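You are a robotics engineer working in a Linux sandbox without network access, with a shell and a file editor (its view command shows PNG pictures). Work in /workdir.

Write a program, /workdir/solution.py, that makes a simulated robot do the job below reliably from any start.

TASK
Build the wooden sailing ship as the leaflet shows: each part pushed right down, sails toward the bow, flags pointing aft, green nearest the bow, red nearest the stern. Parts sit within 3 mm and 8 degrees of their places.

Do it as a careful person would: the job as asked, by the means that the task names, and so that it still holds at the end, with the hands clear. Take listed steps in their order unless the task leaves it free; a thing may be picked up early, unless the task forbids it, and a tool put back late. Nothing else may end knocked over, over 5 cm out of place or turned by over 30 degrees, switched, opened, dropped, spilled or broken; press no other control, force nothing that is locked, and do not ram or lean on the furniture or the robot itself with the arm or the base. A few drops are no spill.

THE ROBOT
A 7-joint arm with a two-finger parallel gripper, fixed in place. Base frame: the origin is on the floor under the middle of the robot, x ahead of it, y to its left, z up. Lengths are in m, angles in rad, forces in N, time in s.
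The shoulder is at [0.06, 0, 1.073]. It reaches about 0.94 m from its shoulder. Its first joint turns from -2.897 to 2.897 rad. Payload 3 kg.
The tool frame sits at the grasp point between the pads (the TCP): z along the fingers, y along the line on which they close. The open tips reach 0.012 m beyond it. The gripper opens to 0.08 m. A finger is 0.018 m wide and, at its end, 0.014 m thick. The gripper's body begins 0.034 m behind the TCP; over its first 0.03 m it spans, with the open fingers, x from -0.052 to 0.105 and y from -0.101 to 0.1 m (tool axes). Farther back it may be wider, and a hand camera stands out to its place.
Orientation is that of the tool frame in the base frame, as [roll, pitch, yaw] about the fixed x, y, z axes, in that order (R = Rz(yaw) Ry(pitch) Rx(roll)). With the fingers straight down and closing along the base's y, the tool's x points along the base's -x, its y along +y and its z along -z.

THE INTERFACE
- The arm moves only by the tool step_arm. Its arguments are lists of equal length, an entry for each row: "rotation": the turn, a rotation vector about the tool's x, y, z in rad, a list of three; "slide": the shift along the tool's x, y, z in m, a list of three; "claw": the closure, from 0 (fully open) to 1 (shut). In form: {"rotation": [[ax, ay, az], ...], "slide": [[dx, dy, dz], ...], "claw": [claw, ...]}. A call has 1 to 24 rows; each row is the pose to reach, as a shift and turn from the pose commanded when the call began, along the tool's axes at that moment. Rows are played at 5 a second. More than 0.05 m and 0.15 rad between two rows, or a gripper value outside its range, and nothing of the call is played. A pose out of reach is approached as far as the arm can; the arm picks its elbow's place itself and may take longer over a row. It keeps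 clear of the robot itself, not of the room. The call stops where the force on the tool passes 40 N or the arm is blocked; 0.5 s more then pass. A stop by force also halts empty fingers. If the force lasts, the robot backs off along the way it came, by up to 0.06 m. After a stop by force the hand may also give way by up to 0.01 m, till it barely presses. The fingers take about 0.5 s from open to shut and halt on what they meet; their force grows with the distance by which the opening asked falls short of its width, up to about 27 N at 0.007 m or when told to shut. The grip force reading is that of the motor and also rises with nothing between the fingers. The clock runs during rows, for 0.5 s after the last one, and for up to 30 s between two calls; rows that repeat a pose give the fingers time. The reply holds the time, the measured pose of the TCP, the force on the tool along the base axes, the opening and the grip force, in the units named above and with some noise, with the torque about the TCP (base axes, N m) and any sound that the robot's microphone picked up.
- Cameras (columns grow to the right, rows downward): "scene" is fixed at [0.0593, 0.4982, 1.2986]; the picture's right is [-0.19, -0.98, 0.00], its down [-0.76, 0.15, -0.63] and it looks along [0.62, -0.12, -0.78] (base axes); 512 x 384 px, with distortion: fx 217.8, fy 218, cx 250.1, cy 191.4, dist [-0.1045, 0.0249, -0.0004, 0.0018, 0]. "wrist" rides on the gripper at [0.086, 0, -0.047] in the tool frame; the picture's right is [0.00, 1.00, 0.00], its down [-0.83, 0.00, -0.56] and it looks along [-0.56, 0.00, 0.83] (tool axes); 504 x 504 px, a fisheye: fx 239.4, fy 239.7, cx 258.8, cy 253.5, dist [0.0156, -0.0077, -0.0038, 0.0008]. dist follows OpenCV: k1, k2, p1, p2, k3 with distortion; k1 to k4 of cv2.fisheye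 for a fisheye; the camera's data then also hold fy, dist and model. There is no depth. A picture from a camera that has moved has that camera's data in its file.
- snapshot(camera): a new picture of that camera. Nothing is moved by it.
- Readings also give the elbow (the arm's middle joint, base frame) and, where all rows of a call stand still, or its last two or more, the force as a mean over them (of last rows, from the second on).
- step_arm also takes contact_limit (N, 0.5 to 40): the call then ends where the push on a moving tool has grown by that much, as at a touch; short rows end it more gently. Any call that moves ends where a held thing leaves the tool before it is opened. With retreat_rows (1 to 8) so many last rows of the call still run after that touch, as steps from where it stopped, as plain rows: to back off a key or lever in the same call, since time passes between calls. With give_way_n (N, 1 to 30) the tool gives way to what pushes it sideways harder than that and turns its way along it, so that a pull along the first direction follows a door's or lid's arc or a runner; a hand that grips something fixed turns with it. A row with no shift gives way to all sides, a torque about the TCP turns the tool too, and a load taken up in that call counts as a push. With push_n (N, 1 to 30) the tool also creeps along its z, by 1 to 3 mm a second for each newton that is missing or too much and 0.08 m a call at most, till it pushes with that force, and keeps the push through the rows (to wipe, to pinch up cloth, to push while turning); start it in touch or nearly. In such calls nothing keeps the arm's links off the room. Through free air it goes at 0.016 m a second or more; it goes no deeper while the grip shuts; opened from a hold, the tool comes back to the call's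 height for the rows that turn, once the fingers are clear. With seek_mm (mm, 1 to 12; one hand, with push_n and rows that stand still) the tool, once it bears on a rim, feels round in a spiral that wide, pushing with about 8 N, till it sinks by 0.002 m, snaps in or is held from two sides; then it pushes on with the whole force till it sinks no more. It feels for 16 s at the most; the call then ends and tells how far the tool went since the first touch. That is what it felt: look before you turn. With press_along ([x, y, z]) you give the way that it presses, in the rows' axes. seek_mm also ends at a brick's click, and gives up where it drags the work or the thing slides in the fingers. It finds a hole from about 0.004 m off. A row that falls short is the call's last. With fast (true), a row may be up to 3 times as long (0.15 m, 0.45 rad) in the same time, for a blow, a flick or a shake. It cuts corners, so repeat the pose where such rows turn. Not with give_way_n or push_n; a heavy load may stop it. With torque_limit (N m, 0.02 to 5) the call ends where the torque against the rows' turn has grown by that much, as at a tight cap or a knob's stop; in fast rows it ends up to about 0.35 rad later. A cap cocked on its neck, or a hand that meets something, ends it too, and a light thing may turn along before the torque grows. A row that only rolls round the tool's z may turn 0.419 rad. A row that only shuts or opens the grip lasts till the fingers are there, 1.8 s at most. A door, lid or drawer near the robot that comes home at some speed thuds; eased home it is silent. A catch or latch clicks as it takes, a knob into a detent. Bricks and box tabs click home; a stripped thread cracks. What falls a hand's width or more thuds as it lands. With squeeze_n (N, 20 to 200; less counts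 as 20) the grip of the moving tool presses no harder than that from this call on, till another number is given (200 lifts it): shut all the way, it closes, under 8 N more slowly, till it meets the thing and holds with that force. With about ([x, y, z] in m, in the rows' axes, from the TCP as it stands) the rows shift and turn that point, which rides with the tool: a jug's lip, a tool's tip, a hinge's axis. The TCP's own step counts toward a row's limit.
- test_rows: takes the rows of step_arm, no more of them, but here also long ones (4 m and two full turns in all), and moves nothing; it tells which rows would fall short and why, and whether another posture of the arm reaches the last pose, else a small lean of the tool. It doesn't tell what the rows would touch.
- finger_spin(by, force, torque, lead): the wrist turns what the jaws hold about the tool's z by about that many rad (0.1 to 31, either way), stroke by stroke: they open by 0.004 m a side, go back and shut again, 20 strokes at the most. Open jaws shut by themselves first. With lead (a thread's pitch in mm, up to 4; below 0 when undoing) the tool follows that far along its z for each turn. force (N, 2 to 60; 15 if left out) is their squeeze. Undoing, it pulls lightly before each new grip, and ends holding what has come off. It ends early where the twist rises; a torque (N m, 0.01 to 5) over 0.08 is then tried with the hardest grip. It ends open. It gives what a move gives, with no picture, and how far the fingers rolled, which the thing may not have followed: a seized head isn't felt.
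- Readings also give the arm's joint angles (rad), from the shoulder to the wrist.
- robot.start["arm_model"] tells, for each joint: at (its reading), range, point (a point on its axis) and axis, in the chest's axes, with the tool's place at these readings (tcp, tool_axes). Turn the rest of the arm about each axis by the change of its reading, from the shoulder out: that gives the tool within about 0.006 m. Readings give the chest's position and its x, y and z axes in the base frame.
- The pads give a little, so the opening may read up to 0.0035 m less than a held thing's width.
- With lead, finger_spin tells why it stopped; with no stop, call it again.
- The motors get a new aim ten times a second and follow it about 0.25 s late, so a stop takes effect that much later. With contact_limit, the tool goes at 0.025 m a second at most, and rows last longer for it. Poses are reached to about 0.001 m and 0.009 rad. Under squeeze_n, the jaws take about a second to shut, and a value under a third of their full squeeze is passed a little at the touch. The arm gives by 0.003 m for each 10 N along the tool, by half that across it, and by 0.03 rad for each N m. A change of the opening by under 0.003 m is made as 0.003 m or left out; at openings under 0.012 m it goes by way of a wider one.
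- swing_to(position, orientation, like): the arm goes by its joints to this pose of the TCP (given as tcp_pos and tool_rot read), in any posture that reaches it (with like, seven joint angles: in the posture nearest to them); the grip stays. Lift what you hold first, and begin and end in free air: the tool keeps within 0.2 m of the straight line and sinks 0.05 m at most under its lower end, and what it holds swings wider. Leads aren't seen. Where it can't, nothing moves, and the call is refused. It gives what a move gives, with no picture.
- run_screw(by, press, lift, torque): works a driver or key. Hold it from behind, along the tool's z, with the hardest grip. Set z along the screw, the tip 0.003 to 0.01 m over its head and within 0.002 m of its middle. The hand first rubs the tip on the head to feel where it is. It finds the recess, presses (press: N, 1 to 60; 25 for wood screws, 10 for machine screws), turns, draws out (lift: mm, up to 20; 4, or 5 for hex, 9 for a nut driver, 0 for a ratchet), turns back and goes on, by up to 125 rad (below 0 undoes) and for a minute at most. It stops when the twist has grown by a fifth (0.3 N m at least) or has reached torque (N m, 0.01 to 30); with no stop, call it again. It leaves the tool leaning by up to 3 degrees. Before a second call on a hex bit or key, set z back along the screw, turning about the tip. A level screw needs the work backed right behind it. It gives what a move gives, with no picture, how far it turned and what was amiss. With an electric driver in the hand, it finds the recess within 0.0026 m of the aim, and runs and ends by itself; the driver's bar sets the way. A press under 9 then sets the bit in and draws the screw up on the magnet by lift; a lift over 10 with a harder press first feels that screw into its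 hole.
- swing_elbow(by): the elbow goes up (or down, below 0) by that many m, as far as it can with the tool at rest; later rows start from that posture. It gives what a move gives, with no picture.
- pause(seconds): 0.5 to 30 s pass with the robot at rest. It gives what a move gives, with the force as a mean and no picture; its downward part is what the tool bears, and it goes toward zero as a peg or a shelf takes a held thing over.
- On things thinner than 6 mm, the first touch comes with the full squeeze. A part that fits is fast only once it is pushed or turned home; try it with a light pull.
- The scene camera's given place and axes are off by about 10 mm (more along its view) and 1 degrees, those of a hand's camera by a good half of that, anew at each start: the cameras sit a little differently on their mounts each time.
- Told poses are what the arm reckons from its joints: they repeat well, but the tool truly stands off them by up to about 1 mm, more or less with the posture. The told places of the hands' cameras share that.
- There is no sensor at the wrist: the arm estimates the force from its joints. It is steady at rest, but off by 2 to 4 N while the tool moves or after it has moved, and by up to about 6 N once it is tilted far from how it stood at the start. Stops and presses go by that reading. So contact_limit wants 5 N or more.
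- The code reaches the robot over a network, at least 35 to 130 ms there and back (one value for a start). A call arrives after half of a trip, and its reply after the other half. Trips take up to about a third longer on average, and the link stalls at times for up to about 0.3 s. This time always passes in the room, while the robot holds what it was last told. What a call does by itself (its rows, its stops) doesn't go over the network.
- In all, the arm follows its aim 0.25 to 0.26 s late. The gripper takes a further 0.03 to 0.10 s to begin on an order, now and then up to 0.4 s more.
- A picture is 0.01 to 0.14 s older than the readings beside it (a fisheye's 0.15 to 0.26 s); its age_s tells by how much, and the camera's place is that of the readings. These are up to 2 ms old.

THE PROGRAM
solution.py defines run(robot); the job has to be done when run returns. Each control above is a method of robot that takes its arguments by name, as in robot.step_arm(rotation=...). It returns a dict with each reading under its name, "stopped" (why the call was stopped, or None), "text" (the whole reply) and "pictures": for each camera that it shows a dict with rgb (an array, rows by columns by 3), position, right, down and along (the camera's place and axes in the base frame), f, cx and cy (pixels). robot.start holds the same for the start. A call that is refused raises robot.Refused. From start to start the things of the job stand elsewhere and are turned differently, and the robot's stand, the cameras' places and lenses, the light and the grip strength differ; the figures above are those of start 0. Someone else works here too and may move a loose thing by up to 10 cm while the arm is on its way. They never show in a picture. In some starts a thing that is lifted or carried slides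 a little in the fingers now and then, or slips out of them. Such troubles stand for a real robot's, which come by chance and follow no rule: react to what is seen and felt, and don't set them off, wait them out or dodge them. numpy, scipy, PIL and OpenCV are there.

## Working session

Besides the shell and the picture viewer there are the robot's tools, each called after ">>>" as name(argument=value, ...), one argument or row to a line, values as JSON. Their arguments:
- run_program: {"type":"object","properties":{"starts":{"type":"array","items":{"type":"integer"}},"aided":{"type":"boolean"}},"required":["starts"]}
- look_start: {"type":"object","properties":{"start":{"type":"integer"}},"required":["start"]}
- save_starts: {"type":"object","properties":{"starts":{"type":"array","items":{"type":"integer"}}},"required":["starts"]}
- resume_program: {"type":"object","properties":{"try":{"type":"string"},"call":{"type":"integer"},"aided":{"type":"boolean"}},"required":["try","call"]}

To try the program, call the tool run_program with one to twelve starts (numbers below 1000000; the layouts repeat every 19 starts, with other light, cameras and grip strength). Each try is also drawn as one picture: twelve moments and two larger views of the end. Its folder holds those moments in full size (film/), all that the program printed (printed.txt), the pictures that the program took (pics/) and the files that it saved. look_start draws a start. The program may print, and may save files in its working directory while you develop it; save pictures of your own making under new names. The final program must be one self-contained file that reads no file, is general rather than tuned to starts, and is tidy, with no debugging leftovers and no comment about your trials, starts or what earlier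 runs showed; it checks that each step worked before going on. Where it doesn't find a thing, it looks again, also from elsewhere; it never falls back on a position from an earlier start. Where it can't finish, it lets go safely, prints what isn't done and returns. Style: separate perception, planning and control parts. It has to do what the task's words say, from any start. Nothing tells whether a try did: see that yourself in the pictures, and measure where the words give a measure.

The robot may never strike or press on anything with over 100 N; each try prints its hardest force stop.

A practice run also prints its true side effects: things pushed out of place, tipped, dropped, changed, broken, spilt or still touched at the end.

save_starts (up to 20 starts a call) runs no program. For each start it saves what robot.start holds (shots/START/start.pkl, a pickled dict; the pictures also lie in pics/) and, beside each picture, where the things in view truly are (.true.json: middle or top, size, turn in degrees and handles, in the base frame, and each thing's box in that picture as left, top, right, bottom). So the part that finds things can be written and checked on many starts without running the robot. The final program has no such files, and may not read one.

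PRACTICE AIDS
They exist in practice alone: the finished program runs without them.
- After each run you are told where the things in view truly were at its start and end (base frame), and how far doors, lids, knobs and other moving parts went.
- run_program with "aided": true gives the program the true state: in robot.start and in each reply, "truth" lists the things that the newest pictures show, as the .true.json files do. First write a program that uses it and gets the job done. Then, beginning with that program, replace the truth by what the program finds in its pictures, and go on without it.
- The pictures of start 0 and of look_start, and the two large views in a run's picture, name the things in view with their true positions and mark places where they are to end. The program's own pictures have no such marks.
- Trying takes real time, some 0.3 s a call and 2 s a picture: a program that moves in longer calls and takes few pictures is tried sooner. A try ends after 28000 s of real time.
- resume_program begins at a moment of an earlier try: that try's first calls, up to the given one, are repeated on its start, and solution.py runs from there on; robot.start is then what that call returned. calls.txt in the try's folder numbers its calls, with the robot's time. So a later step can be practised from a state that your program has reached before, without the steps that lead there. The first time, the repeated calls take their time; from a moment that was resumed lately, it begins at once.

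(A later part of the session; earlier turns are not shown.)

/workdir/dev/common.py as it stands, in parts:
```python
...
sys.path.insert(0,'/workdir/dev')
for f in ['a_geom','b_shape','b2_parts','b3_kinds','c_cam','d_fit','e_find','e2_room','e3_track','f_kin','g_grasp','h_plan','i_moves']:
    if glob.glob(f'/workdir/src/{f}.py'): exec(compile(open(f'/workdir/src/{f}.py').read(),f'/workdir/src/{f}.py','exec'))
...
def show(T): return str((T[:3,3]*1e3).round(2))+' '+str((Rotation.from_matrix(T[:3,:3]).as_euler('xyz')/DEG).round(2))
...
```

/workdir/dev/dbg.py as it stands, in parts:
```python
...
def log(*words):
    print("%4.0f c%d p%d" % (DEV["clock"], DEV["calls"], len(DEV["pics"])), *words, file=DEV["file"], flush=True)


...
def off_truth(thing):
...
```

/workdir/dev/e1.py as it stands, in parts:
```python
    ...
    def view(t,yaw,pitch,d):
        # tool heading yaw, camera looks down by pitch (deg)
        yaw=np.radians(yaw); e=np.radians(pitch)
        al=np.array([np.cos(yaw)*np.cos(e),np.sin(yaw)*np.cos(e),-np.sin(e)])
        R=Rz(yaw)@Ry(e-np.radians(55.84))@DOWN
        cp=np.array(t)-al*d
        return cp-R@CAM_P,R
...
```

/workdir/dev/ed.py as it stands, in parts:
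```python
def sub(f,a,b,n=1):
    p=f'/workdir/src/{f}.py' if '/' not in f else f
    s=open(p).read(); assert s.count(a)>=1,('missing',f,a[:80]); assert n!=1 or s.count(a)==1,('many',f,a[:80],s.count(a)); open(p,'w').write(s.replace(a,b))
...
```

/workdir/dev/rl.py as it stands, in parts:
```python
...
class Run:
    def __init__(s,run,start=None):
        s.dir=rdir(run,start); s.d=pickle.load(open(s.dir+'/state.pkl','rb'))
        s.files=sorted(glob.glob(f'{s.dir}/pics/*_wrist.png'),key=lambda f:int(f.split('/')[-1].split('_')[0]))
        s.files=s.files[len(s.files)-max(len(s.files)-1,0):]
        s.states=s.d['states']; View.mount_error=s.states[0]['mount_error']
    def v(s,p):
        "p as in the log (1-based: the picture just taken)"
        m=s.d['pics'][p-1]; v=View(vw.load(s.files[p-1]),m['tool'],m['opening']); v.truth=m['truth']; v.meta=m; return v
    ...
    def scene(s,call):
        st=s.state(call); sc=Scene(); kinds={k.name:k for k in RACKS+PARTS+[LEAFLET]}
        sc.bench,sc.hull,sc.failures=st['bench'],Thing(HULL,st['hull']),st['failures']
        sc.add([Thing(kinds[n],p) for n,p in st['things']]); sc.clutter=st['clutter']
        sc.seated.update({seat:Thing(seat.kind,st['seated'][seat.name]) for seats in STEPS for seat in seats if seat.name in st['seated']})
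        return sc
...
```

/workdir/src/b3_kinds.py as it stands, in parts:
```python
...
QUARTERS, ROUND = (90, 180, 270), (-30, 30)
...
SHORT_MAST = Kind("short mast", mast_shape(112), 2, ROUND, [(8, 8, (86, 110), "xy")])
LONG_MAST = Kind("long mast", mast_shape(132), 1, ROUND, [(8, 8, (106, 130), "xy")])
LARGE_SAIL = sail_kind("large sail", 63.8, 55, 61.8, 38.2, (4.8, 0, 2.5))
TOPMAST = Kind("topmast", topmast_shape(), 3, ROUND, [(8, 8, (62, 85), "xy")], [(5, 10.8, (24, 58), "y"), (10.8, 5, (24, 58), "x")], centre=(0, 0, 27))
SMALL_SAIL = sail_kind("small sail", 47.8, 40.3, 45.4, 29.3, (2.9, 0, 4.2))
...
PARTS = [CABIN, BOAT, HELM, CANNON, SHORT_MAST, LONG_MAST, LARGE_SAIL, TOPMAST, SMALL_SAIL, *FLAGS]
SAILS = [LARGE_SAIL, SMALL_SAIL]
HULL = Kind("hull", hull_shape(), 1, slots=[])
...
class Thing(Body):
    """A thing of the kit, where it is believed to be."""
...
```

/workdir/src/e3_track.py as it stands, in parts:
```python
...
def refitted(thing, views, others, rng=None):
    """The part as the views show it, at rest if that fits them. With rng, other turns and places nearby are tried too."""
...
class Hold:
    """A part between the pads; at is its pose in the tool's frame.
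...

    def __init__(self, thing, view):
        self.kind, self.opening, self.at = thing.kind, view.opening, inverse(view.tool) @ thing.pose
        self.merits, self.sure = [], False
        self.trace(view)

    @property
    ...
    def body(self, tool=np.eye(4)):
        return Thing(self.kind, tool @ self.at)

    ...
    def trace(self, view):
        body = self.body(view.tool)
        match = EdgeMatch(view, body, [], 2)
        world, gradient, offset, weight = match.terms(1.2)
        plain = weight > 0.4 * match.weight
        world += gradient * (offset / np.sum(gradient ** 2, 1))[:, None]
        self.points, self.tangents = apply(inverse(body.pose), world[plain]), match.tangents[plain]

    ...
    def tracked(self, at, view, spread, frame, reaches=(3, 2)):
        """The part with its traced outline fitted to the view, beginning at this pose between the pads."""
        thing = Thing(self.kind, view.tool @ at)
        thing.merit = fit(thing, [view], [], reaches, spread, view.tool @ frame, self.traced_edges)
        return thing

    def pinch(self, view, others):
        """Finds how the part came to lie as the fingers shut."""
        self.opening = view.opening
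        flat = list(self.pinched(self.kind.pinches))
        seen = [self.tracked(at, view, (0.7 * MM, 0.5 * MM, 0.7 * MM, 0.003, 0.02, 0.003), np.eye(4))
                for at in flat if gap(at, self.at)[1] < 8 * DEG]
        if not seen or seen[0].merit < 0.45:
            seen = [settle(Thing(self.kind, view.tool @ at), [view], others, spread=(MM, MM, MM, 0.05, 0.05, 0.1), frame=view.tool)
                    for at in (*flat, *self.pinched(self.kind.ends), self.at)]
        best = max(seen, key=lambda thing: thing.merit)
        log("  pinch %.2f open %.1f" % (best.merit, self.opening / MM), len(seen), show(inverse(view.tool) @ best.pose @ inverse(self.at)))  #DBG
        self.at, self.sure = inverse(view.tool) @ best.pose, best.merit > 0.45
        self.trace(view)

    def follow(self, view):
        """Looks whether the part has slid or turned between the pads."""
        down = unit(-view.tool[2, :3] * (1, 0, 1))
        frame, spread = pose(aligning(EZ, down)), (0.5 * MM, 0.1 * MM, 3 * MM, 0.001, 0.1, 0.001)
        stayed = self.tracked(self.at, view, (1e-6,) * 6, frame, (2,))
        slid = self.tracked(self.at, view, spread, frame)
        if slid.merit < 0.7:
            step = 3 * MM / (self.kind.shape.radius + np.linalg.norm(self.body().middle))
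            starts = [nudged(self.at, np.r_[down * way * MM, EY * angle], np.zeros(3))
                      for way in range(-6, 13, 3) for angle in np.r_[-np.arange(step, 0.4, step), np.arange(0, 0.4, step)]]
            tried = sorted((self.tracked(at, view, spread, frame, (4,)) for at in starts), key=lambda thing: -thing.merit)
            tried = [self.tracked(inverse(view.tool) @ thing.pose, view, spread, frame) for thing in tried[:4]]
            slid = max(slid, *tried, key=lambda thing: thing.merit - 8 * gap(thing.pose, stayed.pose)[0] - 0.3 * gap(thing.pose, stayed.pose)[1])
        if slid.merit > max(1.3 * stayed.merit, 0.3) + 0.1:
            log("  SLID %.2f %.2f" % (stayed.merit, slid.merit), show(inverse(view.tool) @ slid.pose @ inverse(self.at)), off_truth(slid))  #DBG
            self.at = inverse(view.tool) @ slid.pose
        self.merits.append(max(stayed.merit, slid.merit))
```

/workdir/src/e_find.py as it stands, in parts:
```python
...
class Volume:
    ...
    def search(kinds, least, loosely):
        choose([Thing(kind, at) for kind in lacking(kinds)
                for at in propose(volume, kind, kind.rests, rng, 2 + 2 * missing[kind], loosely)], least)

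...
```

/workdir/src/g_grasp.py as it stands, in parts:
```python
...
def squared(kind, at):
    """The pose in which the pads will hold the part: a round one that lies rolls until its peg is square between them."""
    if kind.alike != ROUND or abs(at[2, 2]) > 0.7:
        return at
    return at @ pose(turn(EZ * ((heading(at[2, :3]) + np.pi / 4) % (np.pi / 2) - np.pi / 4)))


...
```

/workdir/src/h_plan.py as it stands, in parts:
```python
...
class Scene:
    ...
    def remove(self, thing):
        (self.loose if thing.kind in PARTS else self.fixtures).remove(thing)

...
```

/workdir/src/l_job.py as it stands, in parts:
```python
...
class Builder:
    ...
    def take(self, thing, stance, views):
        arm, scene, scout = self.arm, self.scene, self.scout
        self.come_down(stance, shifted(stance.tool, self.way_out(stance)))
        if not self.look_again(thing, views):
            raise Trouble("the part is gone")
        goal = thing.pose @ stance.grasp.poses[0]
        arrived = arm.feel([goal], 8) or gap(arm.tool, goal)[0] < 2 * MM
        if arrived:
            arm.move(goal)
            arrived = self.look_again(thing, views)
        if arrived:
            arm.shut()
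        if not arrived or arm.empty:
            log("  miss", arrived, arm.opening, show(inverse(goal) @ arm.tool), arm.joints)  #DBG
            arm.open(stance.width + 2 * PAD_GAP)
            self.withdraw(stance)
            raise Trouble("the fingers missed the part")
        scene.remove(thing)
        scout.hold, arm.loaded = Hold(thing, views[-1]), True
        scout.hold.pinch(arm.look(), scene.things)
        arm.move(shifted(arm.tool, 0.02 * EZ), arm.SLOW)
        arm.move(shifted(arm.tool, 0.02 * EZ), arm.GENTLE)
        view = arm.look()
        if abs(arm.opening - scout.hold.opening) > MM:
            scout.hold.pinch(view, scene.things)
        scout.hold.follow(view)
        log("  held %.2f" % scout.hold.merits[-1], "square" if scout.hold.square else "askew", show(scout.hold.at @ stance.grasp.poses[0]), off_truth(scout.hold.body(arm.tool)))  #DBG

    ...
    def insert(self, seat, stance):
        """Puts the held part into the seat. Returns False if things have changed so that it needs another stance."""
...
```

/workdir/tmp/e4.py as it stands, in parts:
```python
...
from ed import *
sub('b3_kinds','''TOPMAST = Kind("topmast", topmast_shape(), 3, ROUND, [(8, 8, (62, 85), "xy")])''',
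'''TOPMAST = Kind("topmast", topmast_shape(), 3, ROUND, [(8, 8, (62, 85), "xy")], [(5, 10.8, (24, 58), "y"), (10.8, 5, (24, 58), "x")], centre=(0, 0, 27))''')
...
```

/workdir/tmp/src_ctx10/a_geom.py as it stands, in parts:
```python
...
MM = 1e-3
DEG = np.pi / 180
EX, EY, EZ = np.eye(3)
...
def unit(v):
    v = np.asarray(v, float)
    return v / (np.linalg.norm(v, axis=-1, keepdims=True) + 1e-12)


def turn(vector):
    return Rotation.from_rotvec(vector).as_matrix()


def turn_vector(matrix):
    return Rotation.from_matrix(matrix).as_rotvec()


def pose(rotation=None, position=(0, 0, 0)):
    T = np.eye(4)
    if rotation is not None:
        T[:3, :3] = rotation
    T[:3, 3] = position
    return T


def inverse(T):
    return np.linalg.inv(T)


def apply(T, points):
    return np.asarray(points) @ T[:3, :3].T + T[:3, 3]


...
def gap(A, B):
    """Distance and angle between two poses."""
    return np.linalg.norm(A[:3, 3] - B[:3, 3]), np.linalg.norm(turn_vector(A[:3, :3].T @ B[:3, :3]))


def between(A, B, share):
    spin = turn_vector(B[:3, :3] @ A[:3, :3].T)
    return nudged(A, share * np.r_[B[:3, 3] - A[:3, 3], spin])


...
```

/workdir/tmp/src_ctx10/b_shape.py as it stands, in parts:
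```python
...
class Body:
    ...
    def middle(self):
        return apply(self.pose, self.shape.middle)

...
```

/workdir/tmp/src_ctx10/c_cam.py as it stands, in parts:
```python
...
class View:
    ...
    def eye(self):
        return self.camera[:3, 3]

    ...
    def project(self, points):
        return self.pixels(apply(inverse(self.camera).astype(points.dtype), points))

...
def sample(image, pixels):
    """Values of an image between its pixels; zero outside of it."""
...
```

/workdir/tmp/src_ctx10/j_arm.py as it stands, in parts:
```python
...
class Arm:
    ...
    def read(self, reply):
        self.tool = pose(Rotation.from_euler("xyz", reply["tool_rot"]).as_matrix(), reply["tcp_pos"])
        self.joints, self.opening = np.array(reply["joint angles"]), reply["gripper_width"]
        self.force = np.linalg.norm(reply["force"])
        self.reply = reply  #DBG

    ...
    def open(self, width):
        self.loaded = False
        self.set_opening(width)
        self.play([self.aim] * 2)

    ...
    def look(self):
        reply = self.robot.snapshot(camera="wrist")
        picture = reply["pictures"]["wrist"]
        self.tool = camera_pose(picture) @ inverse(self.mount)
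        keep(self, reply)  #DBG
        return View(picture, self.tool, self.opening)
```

View /workdir/tmp/a.png

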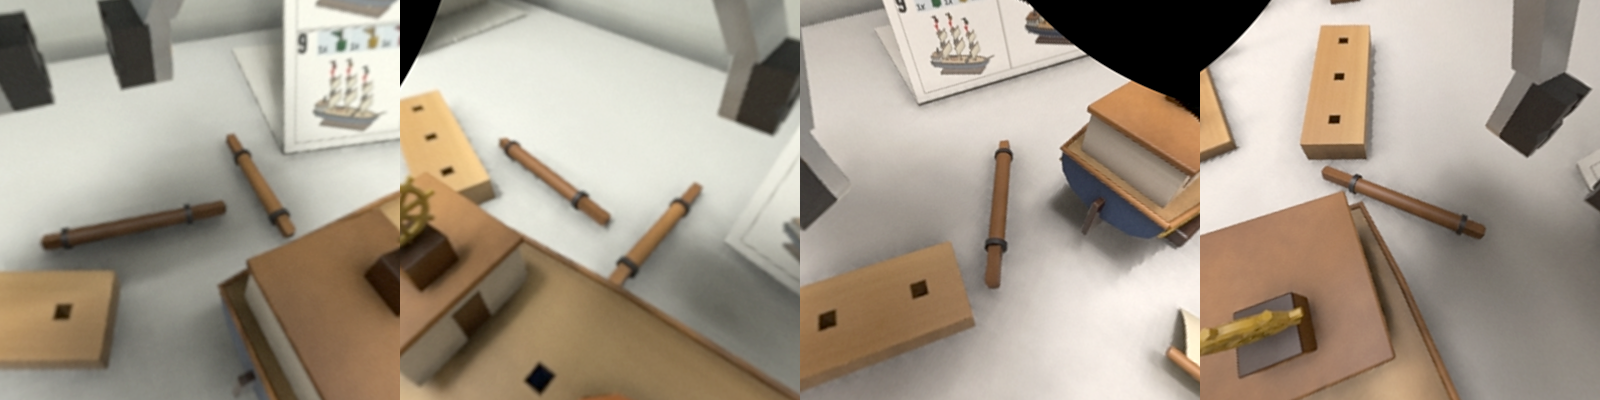

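```bash
cd /workdir; cat > tmp/s5.py <<'E'
import glob,re
n=0;g=0
for d in sorted(glob.glob('/workdir/runs/0[12]?_start*')):
    try: L=open(d+'/log.txt').read().split('\n')
    except Exception: continue
    if int(d.split('/')[-1][:3])<15: continue
    n+=1; g+=sum(' held ' in l and 'base' not in l for l in L); mv='';last=''
    for i,l in enumerate(L):
        if 'MOVE' in l: mv=re.sub('.*MOVE ','',l); k=i
        if 'slipped out' in l:
            f=[re.sub('.*found ','',x) for x in L[i:i+25] if 'found' in x][:1]
            st=[re.findall(r'\[([-\d. ]+)\|',x) for x in L[i-2:i] if 'STOP' in x]
            ph=[x.split()[3] for x in L[k:i] if len(x.split())>3 and x.split()[3] in('pinch','held','base','press','rolling')]
            print(d[-12:].replace('_start',' '),l.split()[1],mv[:42].replace(' at the','').ljust(42),ph[-1:] ,st[-1:] ,str(f)[2:62])
print(n,g)
E
python tmp/s5.py | tr -d "'\""
```

```text
/015 39 c278 helm@142,476 -> helm direct 0.4 w16 tilt 0 [held] [[221.4 587.2 869.9]] [helm a-89 r-2@232,536] lacking []]
/018 48 c1056 red flag@279,472 -> red flag direct 0.8 w1 [held] [[296.9 496.8 909.6]] [red flag@288,489] lacking []]
/018 50 c959 large sail a179 r-1@313,525 -> large sail  [pinch] [[302.9 519.5 776.6]] [large sail a-179 r-1@312,525] lacking []]
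/018 53 c503 red flag@398,353 -> None  9.2 w23 tilt 20  [held] [[202.6 410.3 812.3]] [red flag@208,404] lacking []]
/018 53 c1886 large sail a-179 r1@163,637 -> large sail  [held] [[148.2 648.0 790.3]] [large sail a-179 r1@156,635] lacking []]
/020 73 c113 red flag@608,306 -> None  9.9 w30 tilt 0   [held] [[481.0 323.8 862.8]] [red flag@528,326] lacking []]
021 107 c208 large sail a-179 r-2@375,403 -> large sail [held] [[745.9 211.6 893.4]] [large sail a-90 r0@808,318] lacking []]
021 107 c237 large sail a-90 r0@808,318 -> large sail i [held] [[746.0 284.7 848.5]] [large sail a-50 r0@788,283] lacking []]
024 129 c680 large sail a-179 r1@117,624 -> large sail  [held] [[119.0 625.8 864.3]] [large sail a-179 r1@73,661] lacking []]
024 129 c1245 large sail a-179 r-1@176,594 -> large sail [held] [[163.2 629.4 840.5]] [large sail a-179 r-1@159,584] lacking []]
026 167 c359 red flag@399,354 -> None  6.6 w15 tilt 18  [held] [[329.8 316.1 814.5]] [red flag a-120 r-89@302,364] lacking []]
026 169 c1055 yellow flag@325,411 -> yellow flag direct  [held] [[379.3 457.9 970.1]] [yellow flag@377,452] lacking []]
027 181 c79 cabin@316,521 -> cabin direct 0.4 w58 tilt [pinch] [[313.8 518.0 789.2]] [cabin@314,522] lacking []]
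027 181 c631 topmast@604,41 -> topmast bow direc        [pinch] [[603.8 42.0 838.8]] [topmast@603,42] lacking []]
027 181 c758 topmast@792,390 -> topmast stern di        [pinch] [[789.4 386.6 858.5]] [topmast a98 r0@737,342] lacking []]
027 181 c818 topmast a98 r0@509,268 -> topmast s        [held] [[317.2 385.2 775.2]] [topmast a-98 r0@329,406] lacking []]
028 206 c80 cabin@474,690 -> cabin direct 2.1 w60 tilt [held] [[460.5 650.0 873.8]] [cabin@427,673] lacking []]
028 206 c329 lifeboat@396,345 -> lifeboat direct 0.2 w2 [held] [[478.3 403.0 845.8]] [lifeboat a0 r-79@438,377] lacking []]
028 206 c668 lifeboat a0 r-78@411,295 -> lifeboat  21.9 [held] [[333.0 293.4 813.2]] [] lacking [lifeboat]]
73 1294
```

```bash
cd /workdir; cp -r src tmp/src_ctx11; cat dev/ed.py; python - <<'E'
import sys; sys.path.insert(0,'dev')
from ed import *
sub('e3_track','''    def __init__(self, thing, view):
        self.kind, self.opening, self.at = thing.kind, view.opening, inverse(view.tool) @ thing.pose
        self.merits, self.sure = [], False
        self.trace(view)
''','''    def __init__(self, thing, open_view, shut_view, others):
        self.kind, self.at, self.merits = thing.kind, inverse(open_view.tool) @ thing.pose, []
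        self.trace(open_view)
        self.at = inverse(shut_view.tool) @ thing.pose
        self.pinch(shut_view, others)
''')
sub('e3_track','''    def pinch(self, view, others):''','''    def swung(self, at, view):
        """The pose turned about the grip as the view shows it. On a slender part even a slight turn is plain, and it matters."""
        if self.kind.alike != ROUND:
            return at
        stayed, *tried = (self.tracked(pose(turn(EY * angle * DEG)) @ at, view, (1e-6,) * 4 + (spread, 1e-6), np.eye(4), (2,))
                          for angle, spread in ((0, 1e-6), *itertools.product(range(-6, 7), [0.02])))
        best = max(tried, key=lambda thing: thing.merit - 0.3 * gap(thing.pose, stayed.pose)[1])
        if best.merit > stayed.merit + 0.02: log("  swung %.2f %.2f" % (stayed.merit, best.merit), show(inverse(view.tool) @ best.pose @ inverse(at)), off_truth(best))  #DBG
        return inverse(view.tool) @ best.pose if best.merit > stayed.merit + 0.02 else at

    def pinch(self, view, others):''')
sub('e3_track','''seen = [self.tracked(at, view, (0.7''','''seen = [self.tracked(self.swung(at, view), view, (0.7''')
sub('e3_track','''        self.merits.append(max(stayed.merit, slid.merit))''','''        self.at = self.swung(self.at, view)
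        self.merits.append(max(stayed.merit, slid.merit))''')
sub('l_job','''        scout.hold, arm.loaded = Hold(thing, views[-1]), True
        scout.hold.pinch(arm.look(), scene.things)
''','''        scout.hold, arm.loaded = Hold(thing, views[-1], arm.look(), scene.things), True
''')
E
cat > dev/t_hold.py <<'E'
"t_hold.py RUN START PATTERN: replays the holds of the moves that match"
import sys,re; sys.path.insert(0,'/workdir/dev')
from rl import *
run,start,pat=int(sys.argv[1]),int(sys.argv[2]),sys.argv[3]
r=Run(run,start); cur={}
def sh(T): return "[%s|%s]" % (" ".join("%.1f" % x for x in T[:3, 3] * 1e3), " ".join("%.1f" % x for x in turn_vector(T[:3, :3]) / DEG))
def off(thing):
    same=[t for t in cur['v'].truth if thing.kind.name in t['name']]
    if not same: return ''
    t=min(same,key=lambda t:np.linalg.norm(thing.middle-t['centre']))
    return 'T?' if np.linalg.norm(thing.middle-t['centre'])>.04 else "T(%s) t%s/%.1f"%(" ".join("%.1f"%x for x in (np.array(t['centre'])-thing.middle)*1e3),t['tilt'],np.arccos(min(1,thing.pose[2,2]))/DEG)
import common
common.show=sh; common.off_truth=off; common.log=lambda *a: print('   ',cur['p'],*a) if len(sys.argv)>4 or 'swung' in a[0] or 'SLID' in a[0] else None
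L=open(r.dir+'/log.txt').read().split('\n')
for i,l in enumerate(L):
    m=re.match(r' *\d+ c(\d+) p(\d+) +(\S+) ?(.*)',l)
    if not m: continue
    c,p=int(m[1]),int(m[2])
    if m[3]=='MOVE': mv=(c,p,m[4])
    if m[3]=='pinch' and 'again' in L[i-1] and re.search(pat,mv[2]):
        sc=r.scene(mv[0]); xy=np.array(re.search(r'@(-?\d+),(-?\d+)',mv[2]).groups(),float)/1e3
        th=min(sc.loose,key=lambda t:np.linalg.norm(t.middle[:2]-xy)); V=[r.v(q) for q in range(mv[1]+1,p)]
        print(mv)
        th.pose=squared(th.kind,refitted(th,V[:2],sc.things,np.random.default_rng(0)).pose)
        for n in range(3,len(V)+1): th.pose=squared(th.kind,refitted(th,V[:n],sc.things).pose)
        sc.remove(th); cur.update(v=r.v(p),p=p); h=Hold(th,V[-1],cur['v'],sc.things)
        for q in range(p+1,len(r.d['pics'])+1):
            if abs(r.d['pics'][q-1]['opening']-h.opening)>MM: break
            cur.update(v=r.v(q),p=q); h.follow(cur['v'])
            if len(sys.argv)>4: print('  ',q,'%.2f'%h.merits[-1],off(h.body(cur['v'].tool)))
E
OMP_NUM_THREADS=1 python dev/t_hold.py 28 190 'mast a.*direct' v | head -60 & OMP_NUM_THREADS=1 python dev/t_hold.py 28 203 'long mast a.*direct' v > tmp/o1.txt; wait; head -50 tmp/o1.txt
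```

```text
def sub(f,a,b,n=1):
    p=f'/workdir/src/{f}.py' if '/' not in f else f
    s=open(p).read(); assert s.count(a)>=1,('missing',f,a[:80]); assert n!=1 or s.count(a)==1,('many',f,a[:80],s.count(a)); open(p,'w').write(s.replace(a,b))
def between(f,a,b,new):
    "replace from the start of a up to (not including) b; b None = end of file"
    p=f'/workdir/src/{f}.py' if '/' not in f else f
    s=open(p).read(); assert s.count(a)==1,('start',f,a,s.count(a)); i=s.index(a); j=len(s) if b is None else s.index(b,i+1); open(p,'w').write(s[:i]+new+s[j:])
(603, 225, 'short mast@465,675 -> short mast at the bow direct 0.2 w8 tilt 0')
    230   pinch 0.88 open 7.6 1 [0.2 0.6 -0.1|0.1 -0.0 0.1]
   231 0.87 T(2.2 0.7 1.4) t0/0.1
(633, 237, 'short mast@442,720 -> short mast at the bow direct 0.7 w8 tilt 18')
    242   swung 0.80 0.89 [0.0 0.0 0.0|-0.0 0.9 0.0] T(2.4 -1.8 1.2) t0/1.0
    242   pinch 0.92 open 7.3 1 [0.7 0.5 -0.2|0.4 0.4 1.1]
   243 0.92 T(2.3 -1.5 0.8) t0/0.5
   244 0.89 T(1.4 -2.3 2.2) t0/1.0
   245 0.86 T(1.6 -2.2 2.4) t0/0.9
   246 0.82 T(1.7 -2.2 1.8) t0/0.8
   247 0.83 T(1.4 -2.6 2.1) t0/0.8
   248 0.78 T(0.8 -2.1 2.3) t0/0.8
    249   swung 0.75 0.79 [-0.0 -0.0 -0.0|0.0 0.7 -0.0] T(1.4 -1.8 1.8) t1/1.5
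   249 0.79 T(1.4 -1.8 1.8) t1/1.5
   250 0.79 T(1.4 -2.5 2.0) t0/1.1
    251   swung 0.75 0.78 [0.0 0.0 0.0|0.0 -1.3 -0.0] T(0.6 -3.5 1.5) t1/0.2
   251 0.77 T(0.6 -3.5 1.5) t1/0.2
   252 0.79 T(0.8 -3.0 2.0) t1/0.3
   253 0.81 T(0.3 -2.8 2.0) t1/0.3
    254   swung 0.78 0.88 [0.0 -0.0 0.0|0.0 2.1 -0.0] T(0.6 -1.5 2.3) t4/4.7
   254 0.83 T(0.6 -1.5 2.3) t4/4.7
(822, 295, 'short mast a-179 r-89@575,269 -> short mast at the bow direct 6.0 w8 tilt 45')
    300   swung 0.30 0.35 [-0.0 -0.0 -0.0|0.0 -3.9 -0.0] T(1.1 -1.2 6.1) t93/85.9
    300   pinch 0.62 open 7.3 1 [-0.0 -0.5 -0.5|-0.1 -3.6 0.1]
   301 0.97 T(1.2 -1.1 5.3) t93/86.2
   302 0.90 T(-2.0 -5.3 0.5) t2/4.8
   303 0.90 T(-1.6 -5.7 0.1) t2/4.7
   304 0.87 T(-1.4 -5.7 0.2) t2/4.6
    305   swung 0.63 0.76 [-0.0 0.0 -0.0|-0.0 0.9 0.0] T(-2.1 -5.4 0.3) t4/4.0
   305 0.87 T(-2.1 -5.4 0.3) t4/4.0
    306   SLID 0.44 0.84 [-0.4 0.3 -0.4|-0.1 1.3 0.1] T(-1.7 -6.2 0.2) t5/2.5
   306 0.84 T(-1.7 -6.2 0.2) t5/2.5
    307   swung 0.56 0.65 [-0.0 0.0 -0.0|-0.0 0.8 0.0] T(-1.3 -5.5 0.3) t4/4.2
   307 0.82 T(-1.3 -5.5 0.3) t4/4.2
    308   SLID 0.54 0.85 [-0.7 0.1 -0.5|-0.1 1.7 0.1] T(-1.9 -5.5 -0.3) t5/2.7
   308 0.85 T(-1.9 -5.5 -0.3) t5/2.7
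    309   swung 0.66 0.73 [0.0 0.0 0.0|-0.0 6.6 0.0] T(0.9 -1.7 0.6) t6/4.1
   309 0.81 T(0.9 -1.7 0.6) t6/4.1
    310   swung 0.53 0.66 [-0.0 -0.0 -0.0|-0.0 -6.3 0.0] T(-3.1 3.7 1.8) t2/6.5
   310 0.71 T(-3.1 3.7 1.8) t2/6.5
   311 0.67 T(-3.2 3.3 -0.5) t2/6.2
   312 0.67 T(-2.7 2.9 -0.1) t2/6.2
    313   swung 0.50 0.58 [-0.0 -0.0 -0.0|0.0 0.7 -0.0] T(-3.2 2.6 -0.1) t3/5.5
   313 0.67 T(-3.2 2.6 -0.1) t3/5.5
   314 0.74 T(-3.3 2.3 -0.0) t0/7.9
   315 0.68 T(-3.1 2.1 -0.4) t1/7.7
   316 0.68 T(-3.1 2.3 0.6) t1/7.5
   317 0.67 T(-3.7 2.8 -0.1) t1/7.7
   318 0.69 T(-3.6 2.5 -0.2) t1/7.7
    319   swung 0.48 0.50 [-0.0 -0.0 -0.0|0.0 0.3 -0.0] T(-4.2 2.9 0.1) t1/7.5
   319 0.68 T(-4.2 2.9 0.1) t1/7.5
   320 0.69 T(-3.9 3.3 0.7) t2/7.5
    321   SLID 0.45 0.69 [-1.1 -0.3 -0.2|0.0 1.7 -0.0] T(-3.6 3.1 -0.5) t2/5.9
   321 0.69 T(-3.6 3.1 -0.5) t2/5.9
   322 0.69 T(-3.1 2.4 0.2) t3/5.3
   323 0.68 T(-3.7 2.6 -0.0) t2/5.8
    324   swung 0.69 0.75 [0.0 0.0 0.0|0.0 6.9 -0.0] T(2.1 -1.5 0.9) t88/86.4
   324 0.76 T(2.1 -1.5 0.9) t88/86.4
(984, 326, 'short mast a0 r-89@555,297 -> short mast at the bow direct 4.3 w8 tilt 45')
    331   pinch 0.93 open 7.3 1 [0.0 0.1 -0.1|0.3 0.0 0.1]
(986, 354, 'long mast a179 r89@288,436 -> long mast in the middle direct 4.2 w8 tilt 45')
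    359   pinch 0.97 open 7.1 1 [-0.3 0.5 0.5|0.2 0.1 -0.1]
   360 0.98 T(-1.3 -0.8 -0.1) t90/89.4
   361 0.91 T(-1.7 -1.6 0.2) t1/0.3
   362 0.92 T(-1.6 -1.2 1.0) t1/0.5
   363 0.89 T(-1.4 -1.9 0.1) t0/0.4
    364   swung 0.62 0.70 [-0.0 0.0 -0.0|-0.0 0.8 0.0] T(-1.3 -0.8 0.2) t1/0.6
   364 0.90 T(-1.3 -0.8 0.2) t1/0.6
    365   swung 0.74 0.82 [-0.0 0.0 -0.0|-0.0 0.7 0.0] T(-1.3 -1.1 1.5) t2/1.4
   365 0.92 T(-1.3 -1.1 1.5) t2/1.4
    366   swung 0.63 0.67 [-0.0 0.0 -0.0|-0.0 0.4 0.0] T(-1.8 -1.8 0.6) t3/1.8
   366 0.89 T(-1.8 -1.8 0.6) t3/1.8
    367   swung 0.75 0.83 [-0.0 0.0 -0.0|-0.0 0.7 0.0] T(-1.4 -1.1 1.1) t3/2.5
   367 0.92 T(-1.4 -1.1 1.1) t3/2.5
    368   swung 0.73 0.77 [-0.0 0.0 -0.0|-0.0 0.4 0.0] T(-1.6 -1.9 0.2) t4/3.0
   368 0.89 T(-1.6 -1.9 0.2) t4/3.0
   369 0.89 T(-2.3 -1.3 1.3) t4/2.9
    370   swung 0.71 0.76 [-0.0 0.0 -0.0|-0.0 0.5 0.0] T(-1.5 -1.2 0.8) t3/2.6
   370 0.89 T(-1.5 -1.2 0.8) t3/2.6
    371   swung 0.71 0.74 [-0.0 0.0 -0.0|-0.0 0.3 0.0] T(-2.1 -2.2 1.3) t95/93.8
   371 0.96 T(-2.1 -2.2 1.3) t95/93.8
(1085, 373, 'long mast a0 r89@269,427 -> long mast in the middle direct 6.1 w8 tilt 44')
    378   swung 0.89 0.93 [0.0 0.0 0.0|0.0 0.3 -0.0] T(-1.5 -0.9 -0.2) t90/89.4
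    378   pinch 0.98 open 7.1 1 [0.3 -0.2 -0.1|0.1 0.2 0.1]
   379 0.97 T(-1.0 -1.6 0.4) t90/89.2
    380   swung 0.60 0.68 [0.0 0.0 0.0|-0.0 -3.3 0.0] T(-1.3 0.1 0.3) t2/3.1
   380 0.78 T(-1.3 0.1 0.3) t2/3.1
   381 0.92 T(-0.6 -0.4 -0.4) t2/2.9
   382 0.87 T(-0.6 -0.4 0.3) t3/3.5
   383 0.90 T(-1.1 0.2 -0.4) t1/0.3
   384 0.91 T(-1.2 -0.5 -0.5) t1/0.3
   385 0.87 T(-0.2 -0.6 -0.1) t1/0.7
    386   swung 0.62 0.71 [0.0 0.0 0.0|-0.0 1.5 0.0] T(-0.9 -0.9 -0.4) t3/1.3
   386 0.82 T(-0.9 -0.9 -0.4) t3/1.3
    387   swung 0.82 0.89 [-0.0 0.0 -0.0|0.0 1.3 -0.0] T(-0.8 -0.8 0.8) t5/3.0
   387 0.83 T(-0.8 -0.8 0.8) t5/3.0
    388   swung 0.77 0.84 [-0.0 0.0 -0.0|0.0 1.6 -0.0] T(-1.4 -0.9 0.9) t6/4.5
   388 0.79 T(-1.4 -0.9 0.9) t6/4.5
    389   SLID 0.53 0.90 [-0.9 0.2 -0.2|-0.1 1.4 0.1] T(-0.8 -0.8 0.1) t7/5.5
   389 0.90 T(-0.8 -0.8 0.1) t7/5.5
    390   swung 0.72 0.77 [-0.0 -0.0 0.0|0.0 -2.0 -0.0] T(-2.2 -2.9 0.5) t8/3.8
   390 0.89 T(-2.2 -2.9 0.5) t8/3.8
    391   swung 0.78 0.88 [-0.0 0.0 0.0|-0.0 2.8 0.0] T(-0.9 -0.8 0.1) t8/6.5
   391 0.79 T(-0.9 -0.8 0.1) t8/6.5
    392   swung 0.71 0.75 [-0.0 -0.0 0.0|0.0 -2.5 -0.0] T(-2.0 -3.0 0.3) t8/4.0
   392 0.88 T(-2.0 -3.0 0.3) t8/4.0
    393   swung 0.82 0.94 [-0.0 -0.0 -0.0|0.0 2.5 -0.0] T(-1.7 -1.1 0.5) t95/93.2
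   393 0.82 T(-1.7 -1.1 0.5) t95/93.2
   394 0.97 T(-1.4 -1.0 -0.3) t89/87.9
(1194, 396, 'long mast a0 r89@266,428 -> long mast in the middle direct 8.2 w8 tilt 45')
```

```bash
cd /workdir; python - <<'E'
import sys; sys.path.insert(0,'dev')
from ed import *
between('e3_track','    def swung(self, at, view):','    def pinch(self, view, others):','''    def shading(self, at, view):
        """How the brightness changes along the near side of a spar's foot, with the spar at this pose between the pads."""
        return unit(np.diff(np.log(sample(view.smooth, view.project(apply(view.tool @ at, self.stripe))).sum(-1).ravel() + 10)))

    def swung(self, at, view):
        """The pose turned about the grip as the view shows it. A spar's foot is so far off that a slight turn matters."""
        poses = [pose(turn(EY * angle * DEG)) @ at for angle in np.arange(-40, 41) * 0.2 * (self.kind in SPARS)]
        likeness = [self.shading(at, view) @ self.first_shading for at in poses]
        best = np.argmax(likeness)
        if self.kind in SPARS and abs(best - 40) > 1: log("  swung %.2f %.2f %.1f" % (likeness[40], likeness[best], (best - 40) * 0.2), off_truth(Thing(self.kind, view.tool @ poses[best])))  #DBG
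        return poses[best] if abs(best - 40) > 1 and likeness[best] > 0.6 else at

''')
sub('e3_track','''        self.trace(open_view)
''','''        near_side = unit(apply(inverse(thing.pose), open_view.eye) * (1, 1, 0))
        self.stripe = (7 * near_side + np.outer(np.arange(8, 36, 0.25), EZ)) * MM
        self.first_shading = self.shading(self.at, open_view)
        self.trace(open_view)
''')
sub('b3_kinds','SAILS = [LARGE_SAIL, SMALL_SAIL]','SAILS, SPARS = [LARGE_SAIL, SMALL_SAIL], [SHORT_MAST, LONG_MAST, TOPMAST]')
sub('g_grasp','kind.alike != ROUND or','kind not in SPARS or')
E
grep -n "def sample" -A8 src/*.py | head -14; grep -n "def unit" -A3 src/a_geom.py
OMP_NUM_THREADS=1 python dev/t_hold.py 28 190 'mast.*direct' v | cut -c1-70 > tmp/o2.txt & OMP_NUM_THREADS=1 python dev/t_hold.py 28 203 'long mast a.*direct' v | cut -c1-70 > tmp/o1.txt; wait; paste <(grep -v "^   [0-9]* 0" tmp/o2.txt) <(grep -v "^   [0-9]* 0" tmp/o1.txt) | column -t -s$'\t' | cut -c1-150
```

```text
src/c_cam.py:127:def sample(image, pixels):
src/c_cam.py-128-    """Values of an image between its pixels; zero outside of it."""
src/c_cam.py-129-    flat = pixels.reshape(-1, 2).astype(np.float32)
src/c_cam.py-130-    padded = np.resize(flat, (len(flat) // 1024 + 1, 1024, 2))
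src/c_cam.py-131-    values = cv2.remap(image, padded, None, cv2.INTER_LINEAR)
src/c_cam.py-132-    return values.reshape((-1,) + image.shape[2:])[:len(flat)].reshape(pixels.shape[:-1] + image.shape[2:])
src/c_cam.py-133-
src/c_cam.py-134-
22:def unit(v):
23-    v = np.asarray(v, float)
24-    return v / (np.linalg.norm(v, axis=-1, keepdims=True) + 1e-12)
25-bash: column: command not found
```

```bash
cd /workdir; paste <(grep -v "^   [0-9]* 0" tmp/o2.txt| sed 's/  */ /g') <(grep -v "^   [0-9]* 0" tmp/o1.txt | sed 's/  */ /g') | cut -c1-150
```

```text
(603, 225, 'short mast@465,675 -> short mast at the bow direct 0.2 w8 	(986, 354, 'long mast a179 r89@288,436 -> long mast in the middle dire
 230 pinch 0.88 open 7.6 1 [0.2 0.6 -0.1|0.1 -0.0 0.1]	 359 pinch 0.97 open 7.1 1 [-0.3 0.5 0.5|0.2 0.1 -0.1]
(633, 237, 'short mast@442,720 -> short mast at the bow direct 0.7 w8 	 364 swung -0.09 0.74 0.8 T(-1.3 -0.8 0.2) t1/0.7
 242 swung 0.59 0.93 0.6 T(2.5 -2.0 1.2) t0/0.7	 365 swung 0.15 0.72 0.4 T(-1.5 -1.3 1.4) t2/1.2
 242 pinch 0.92 open 7.3 1 [0.7 0.5 -0.3|0.4 0.3 1.1]	 366 SLID 0.61 0.89 [-0.3 0.2 -0.1|-0.1 0.9 0.1] T(-1.5 -2.0 0.4)
 243 swung 0.46 0.58 4.2 T(0.6 2.0 0.4) t0/4.7	 367 swung -0.06 0.63 0.8 T(-1.1 -1.3 0.9) t3/2.8
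 244 swung 0.38 0.63 -1.2 T(0.7 -3.1 2.3) t0/0.3	 369 swung 0.27 0.58 0.4 T(-2.0 -1.4 1.0) t4/3.2
 246 swung 0.49 0.71 1.2 T(1.7 -2.1 1.8) t0/0.8	 370 swung -0.23 0.69 0.8 T(-1.3 -1.4 0.6) t3/2.8
 247 swung 0.54 0.80 7.8 T(6.0 2.8 1.2) t0/8.5	(1085, 373, 'long mast a0 r89@269,427 -> long mast in the middle direc
 248 SLID 0.48 0.76 [0.2 -0.0 -0.2|0.0 -7.5 -0.0] T(1.2 -1.7 2.1)	 378 swung 0.58 0.92 0.4 T(-1.5 -0.9 -0.2) t90/89.5
 248 swung 0.44 0.83 7.4 T(5.5 3.4 1.2) t0/8.5	 378 pinch 0.98 open 7.1 1 [0.2 -0.2 -0.1|0.1 0.2 0.1]
 249 SLID 0.51 0.78 [0.1 0.0 -0.1|0.0 -7.2 0.0] T(1.6 -1.6 1.7) t	 380 swung -0.05 0.85 -3.4 T(-1.4 0.0 0.3) t2/3.1
 249 swung 0.43 0.76 7.2 T(5.8 3.3 0.7) t1/8.5	 386 swung -0.25 0.79 1.4 T(-1.0 -1.0 -0.4) t3/1.2
 250 SLID 0.50 0.78 [0.1 -0.0 -0.0|0.0 -7.1 -0.0] T(1.6 -2.2 1.8)	 387 swung -0.11 0.74 1.4 T(-0.8 -0.8 0.8) t5/3.0
 250 swung 0.55 0.76 7.4 T(5.9 2.9 0.9) t0/8.4	 388 swung 0.02 0.77 1.6 T(-1.4 -0.9 0.9) t6/4.4
 251 SLID 0.49 0.76 [0.1 0.0 -0.1|0.0 -7.2 -0.0] T(1.8 -2.0 1.2) 	 389 SLID 0.52 0.90 [-0.9 0.2 -0.2|-0.1 1.4 0.1] T(-0.8 -0.8 0.1)
 251 swung 0.53 0.74 6.8 T(5.8 2.7 0.4) t1/8.0	 390 swung 0.51 0.80 0.4 T(-0.6 -1.3 0.8) t8/6.2
 252 SLID 0.47 0.79 [-0.1 0.0 0.1|0.0 -6.7 -0.0] T(2.0 -1.5 1.7) 	 392 swung 0.61 0.72 0.4 T(-0.3 -1.4 0.6) t8/6.6
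 252 swung 0.60 0.78 7.2 T(6.2 3.5 0.7) t1/8.4	(1194, 396, 'long mast a0 r89@266,428 -> long mast in the middle direc
 253 SLID 0.48 0.80 [-0.0 0.0 0.1|0.0 -7.1 -0.0] T(1.5 -1.3 1.7) 	 401 swung 0.18 0.93 0.6 T(-1.7 -2.0 1.2) t89/90.4
 253 swung 0.54 0.77 7.2 T(5.6 3.7 0.8) t1/9.1	 401 pinch 0.95 open 7.1 1 [0.4 0.1 -0.4|-0.2 0.3 0.1]
 254 SLID 0.55 0.88 [-0.0 -0.0 0.1|0.0 -6.7 -0.0] T(0.9 -1.4 2.2)	 406 swung -0.07 0.86 1.2 T(-1.7 -1.4 -0.2) t1/1.2
 254 swung 0.56 0.66 -0.4 T(0.5 -1.4 2.2) t4/4.2	 407 swung -0.24 0.78 1.0 T(-2.7 -1.9 0.5) t2/2.3
(735, 262, 'long mast@420,763 -> long mast in the middle direct 1.0 w8	 408 swung -0.05 0.73 1.0 T(-2.4 -2.3 0.8) t3/3.3
 267 pinch 0.95 open 7.6 1 [-0.0 0.3 -0.1|-0.0 -0.0 0.2]	 409 swung -0.24 0.79 1.2 T(-2.2 -2.0 1.5) t4/4.3
 268 swung 0.50 0.73 -0.8 T(2.1 0.1 1.2) t0/0.6	 410 swung -0.10 0.77 0.8 T(-2.4 -2.1 1.0) t5/5.4
(822, 295, 'short mast a-179 r-89@575,269 -> short mast at the bow dir	 411 swung 0.33 0.79 0.6 T(-2.4 -1.8 1.8) t6/6.0
 300 swung -0.14 0.89 1.6 T(1.6 -2.0 1.6) t93/91.4	 412 swung -0.17 0.83 1.0 T(-2.3 -2.6 1.7) t7/6.8
 300 pinch 0.90 open 7.3 1 [-0.5 -0.3 -0.2|0.2 2.4 -0.2]	 413 swung -0.07 0.75 -3.2 T(2.1 -0.2 0.1) t1/0.8
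 305 swung 0.19 0.82 0.8 T(0.5 -2.1 1.1) t4/2.0	(1330, 430, 'long mast a0 r89@286,434 -> long mast in the middle direc
 306 SLID 0.36 0.82 [-0.5 0.3 -0.2|-0.1 1.9 0.1] T(1.1 -2.6 1.0) 	 435 pinch 0.96 open 7.1 1 [0.2 0.8 0.2|0.0 -0.0 0.0]
 307 swung 0.39 0.78 0.6 T(1.4 -2.1 1.2) t4/2.1	 440 swung -0.05 0.81 1.4 T(-1.6 -1.5 0.3) t2/1.4
 308 SLID 0.52 0.79 [-0.7 0.1 -0.3|-0.1 2.2 0.1] T(0.9 -2.0 0.7) 	 441 swung -0.23 0.70 1.0 T(-1.9 -1.6 0.6) t3/2.6
 309 swung 0.74 0.84 0.4 T(0.7 -1.9 0.7) t6/4.7	 442 swung -0.04 0.76 0.8 T(-1.9 -1.8 1.1) t4/3.4
 313 swung 0.23 0.81 1.0 T(0.5 -0.5 1.2) t3/1.7	 443 swung 0.07 0.78 0.8 T(-2.3 -1.6 0.9) t4/3.5
 314 swung 0.68 0.83 -0.4 T(0.2 -0.5 1.4) t0/1.3	 444 swung 0.03 0.63 0.8 T(-2.7 -1.7 1.1) t6/5.1
 316 swung 0.72 0.84 0.4 T(0.6 -0.7 2.0) t1/0.4	 445 swung -0.02 0.74 0.8 T(-1.5 -2.0 1.7) t5/4.5
 317 swung 0.68 0.73 0.4 T(0.2 -0.4 1.4) t1/0.5	 446 swung -0.09 0.63 1.0 T(-2.1 -2.7 1.5) t7/5.4
 319 SLID 0.44 0.71 [-0.4 -0.2 -0.5|0.1 0.6 -0.1] T(0.2 -0.3 1.0)	 447 swung -0.01 0.64 0.8 T(-0.6 -2.9 2.1) t9/7.4
 320 swung 0.76 0.85 0.4 T(0.7 -0.1 1.7) t2/0.8	(1487, 472, 'long mast a0 r89@283,437 -> long mast in the middle direc
(984, 326, 'short mast a0 r-89@555,297 -> short mast at the bow direct	 477 swung 0.50 0.98 0.4 T(-0.5 -2.4 0.1) t90/89.5
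 331 pinch 0.93 open 7.3 1 [0.0 0.1 -0.1|0.3 0.0 0.1]	 477 pinch 0.96 open 7.1 1 [0.1 0.9 0.5|-0.2 0.5 0.4]
 334 swung 0.77 0.81 -0.4 T(0.9 -2.3 -0.2) t1/0.5	 482 SLID 0.43 0.79 [-0.3 -0.3 0.0|0.2 0.5 -0.1] T(-2.6 -2.6 0.3)
 335 swung 0.63 0.72 0.4 T(0.7 -2.5 -0.0) t1/0.4	 482 swung -0.23 0.83 1.0 T(-1.9 -2.0 0.5) t2/1.7
	 483 swung 0.03 0.66 0.8 T(-0.9 -2.0 0.2) t2/1.9
	 484 swung -0.11 0.75 1.0 T(-1.8 -1.6 0.7) t4/2.9
	 485 swung -0.15 0.67 1.2 T(-2.1 -2.0 0.8) t5/4.1
	 486 swung 0.30 0.63 0.6 T(-1.1 -1.5 0.9) t6/4.8
	 487 swung 0.42 0.73 0.4 T(-1.3 -2.9 1.5) t7/5.2
	 488 SLID 0.39 0.82 [-0.6 -0.3 -0.6|0.3 1.7 -0.4] T(-0.9 -0.9 0.8
```

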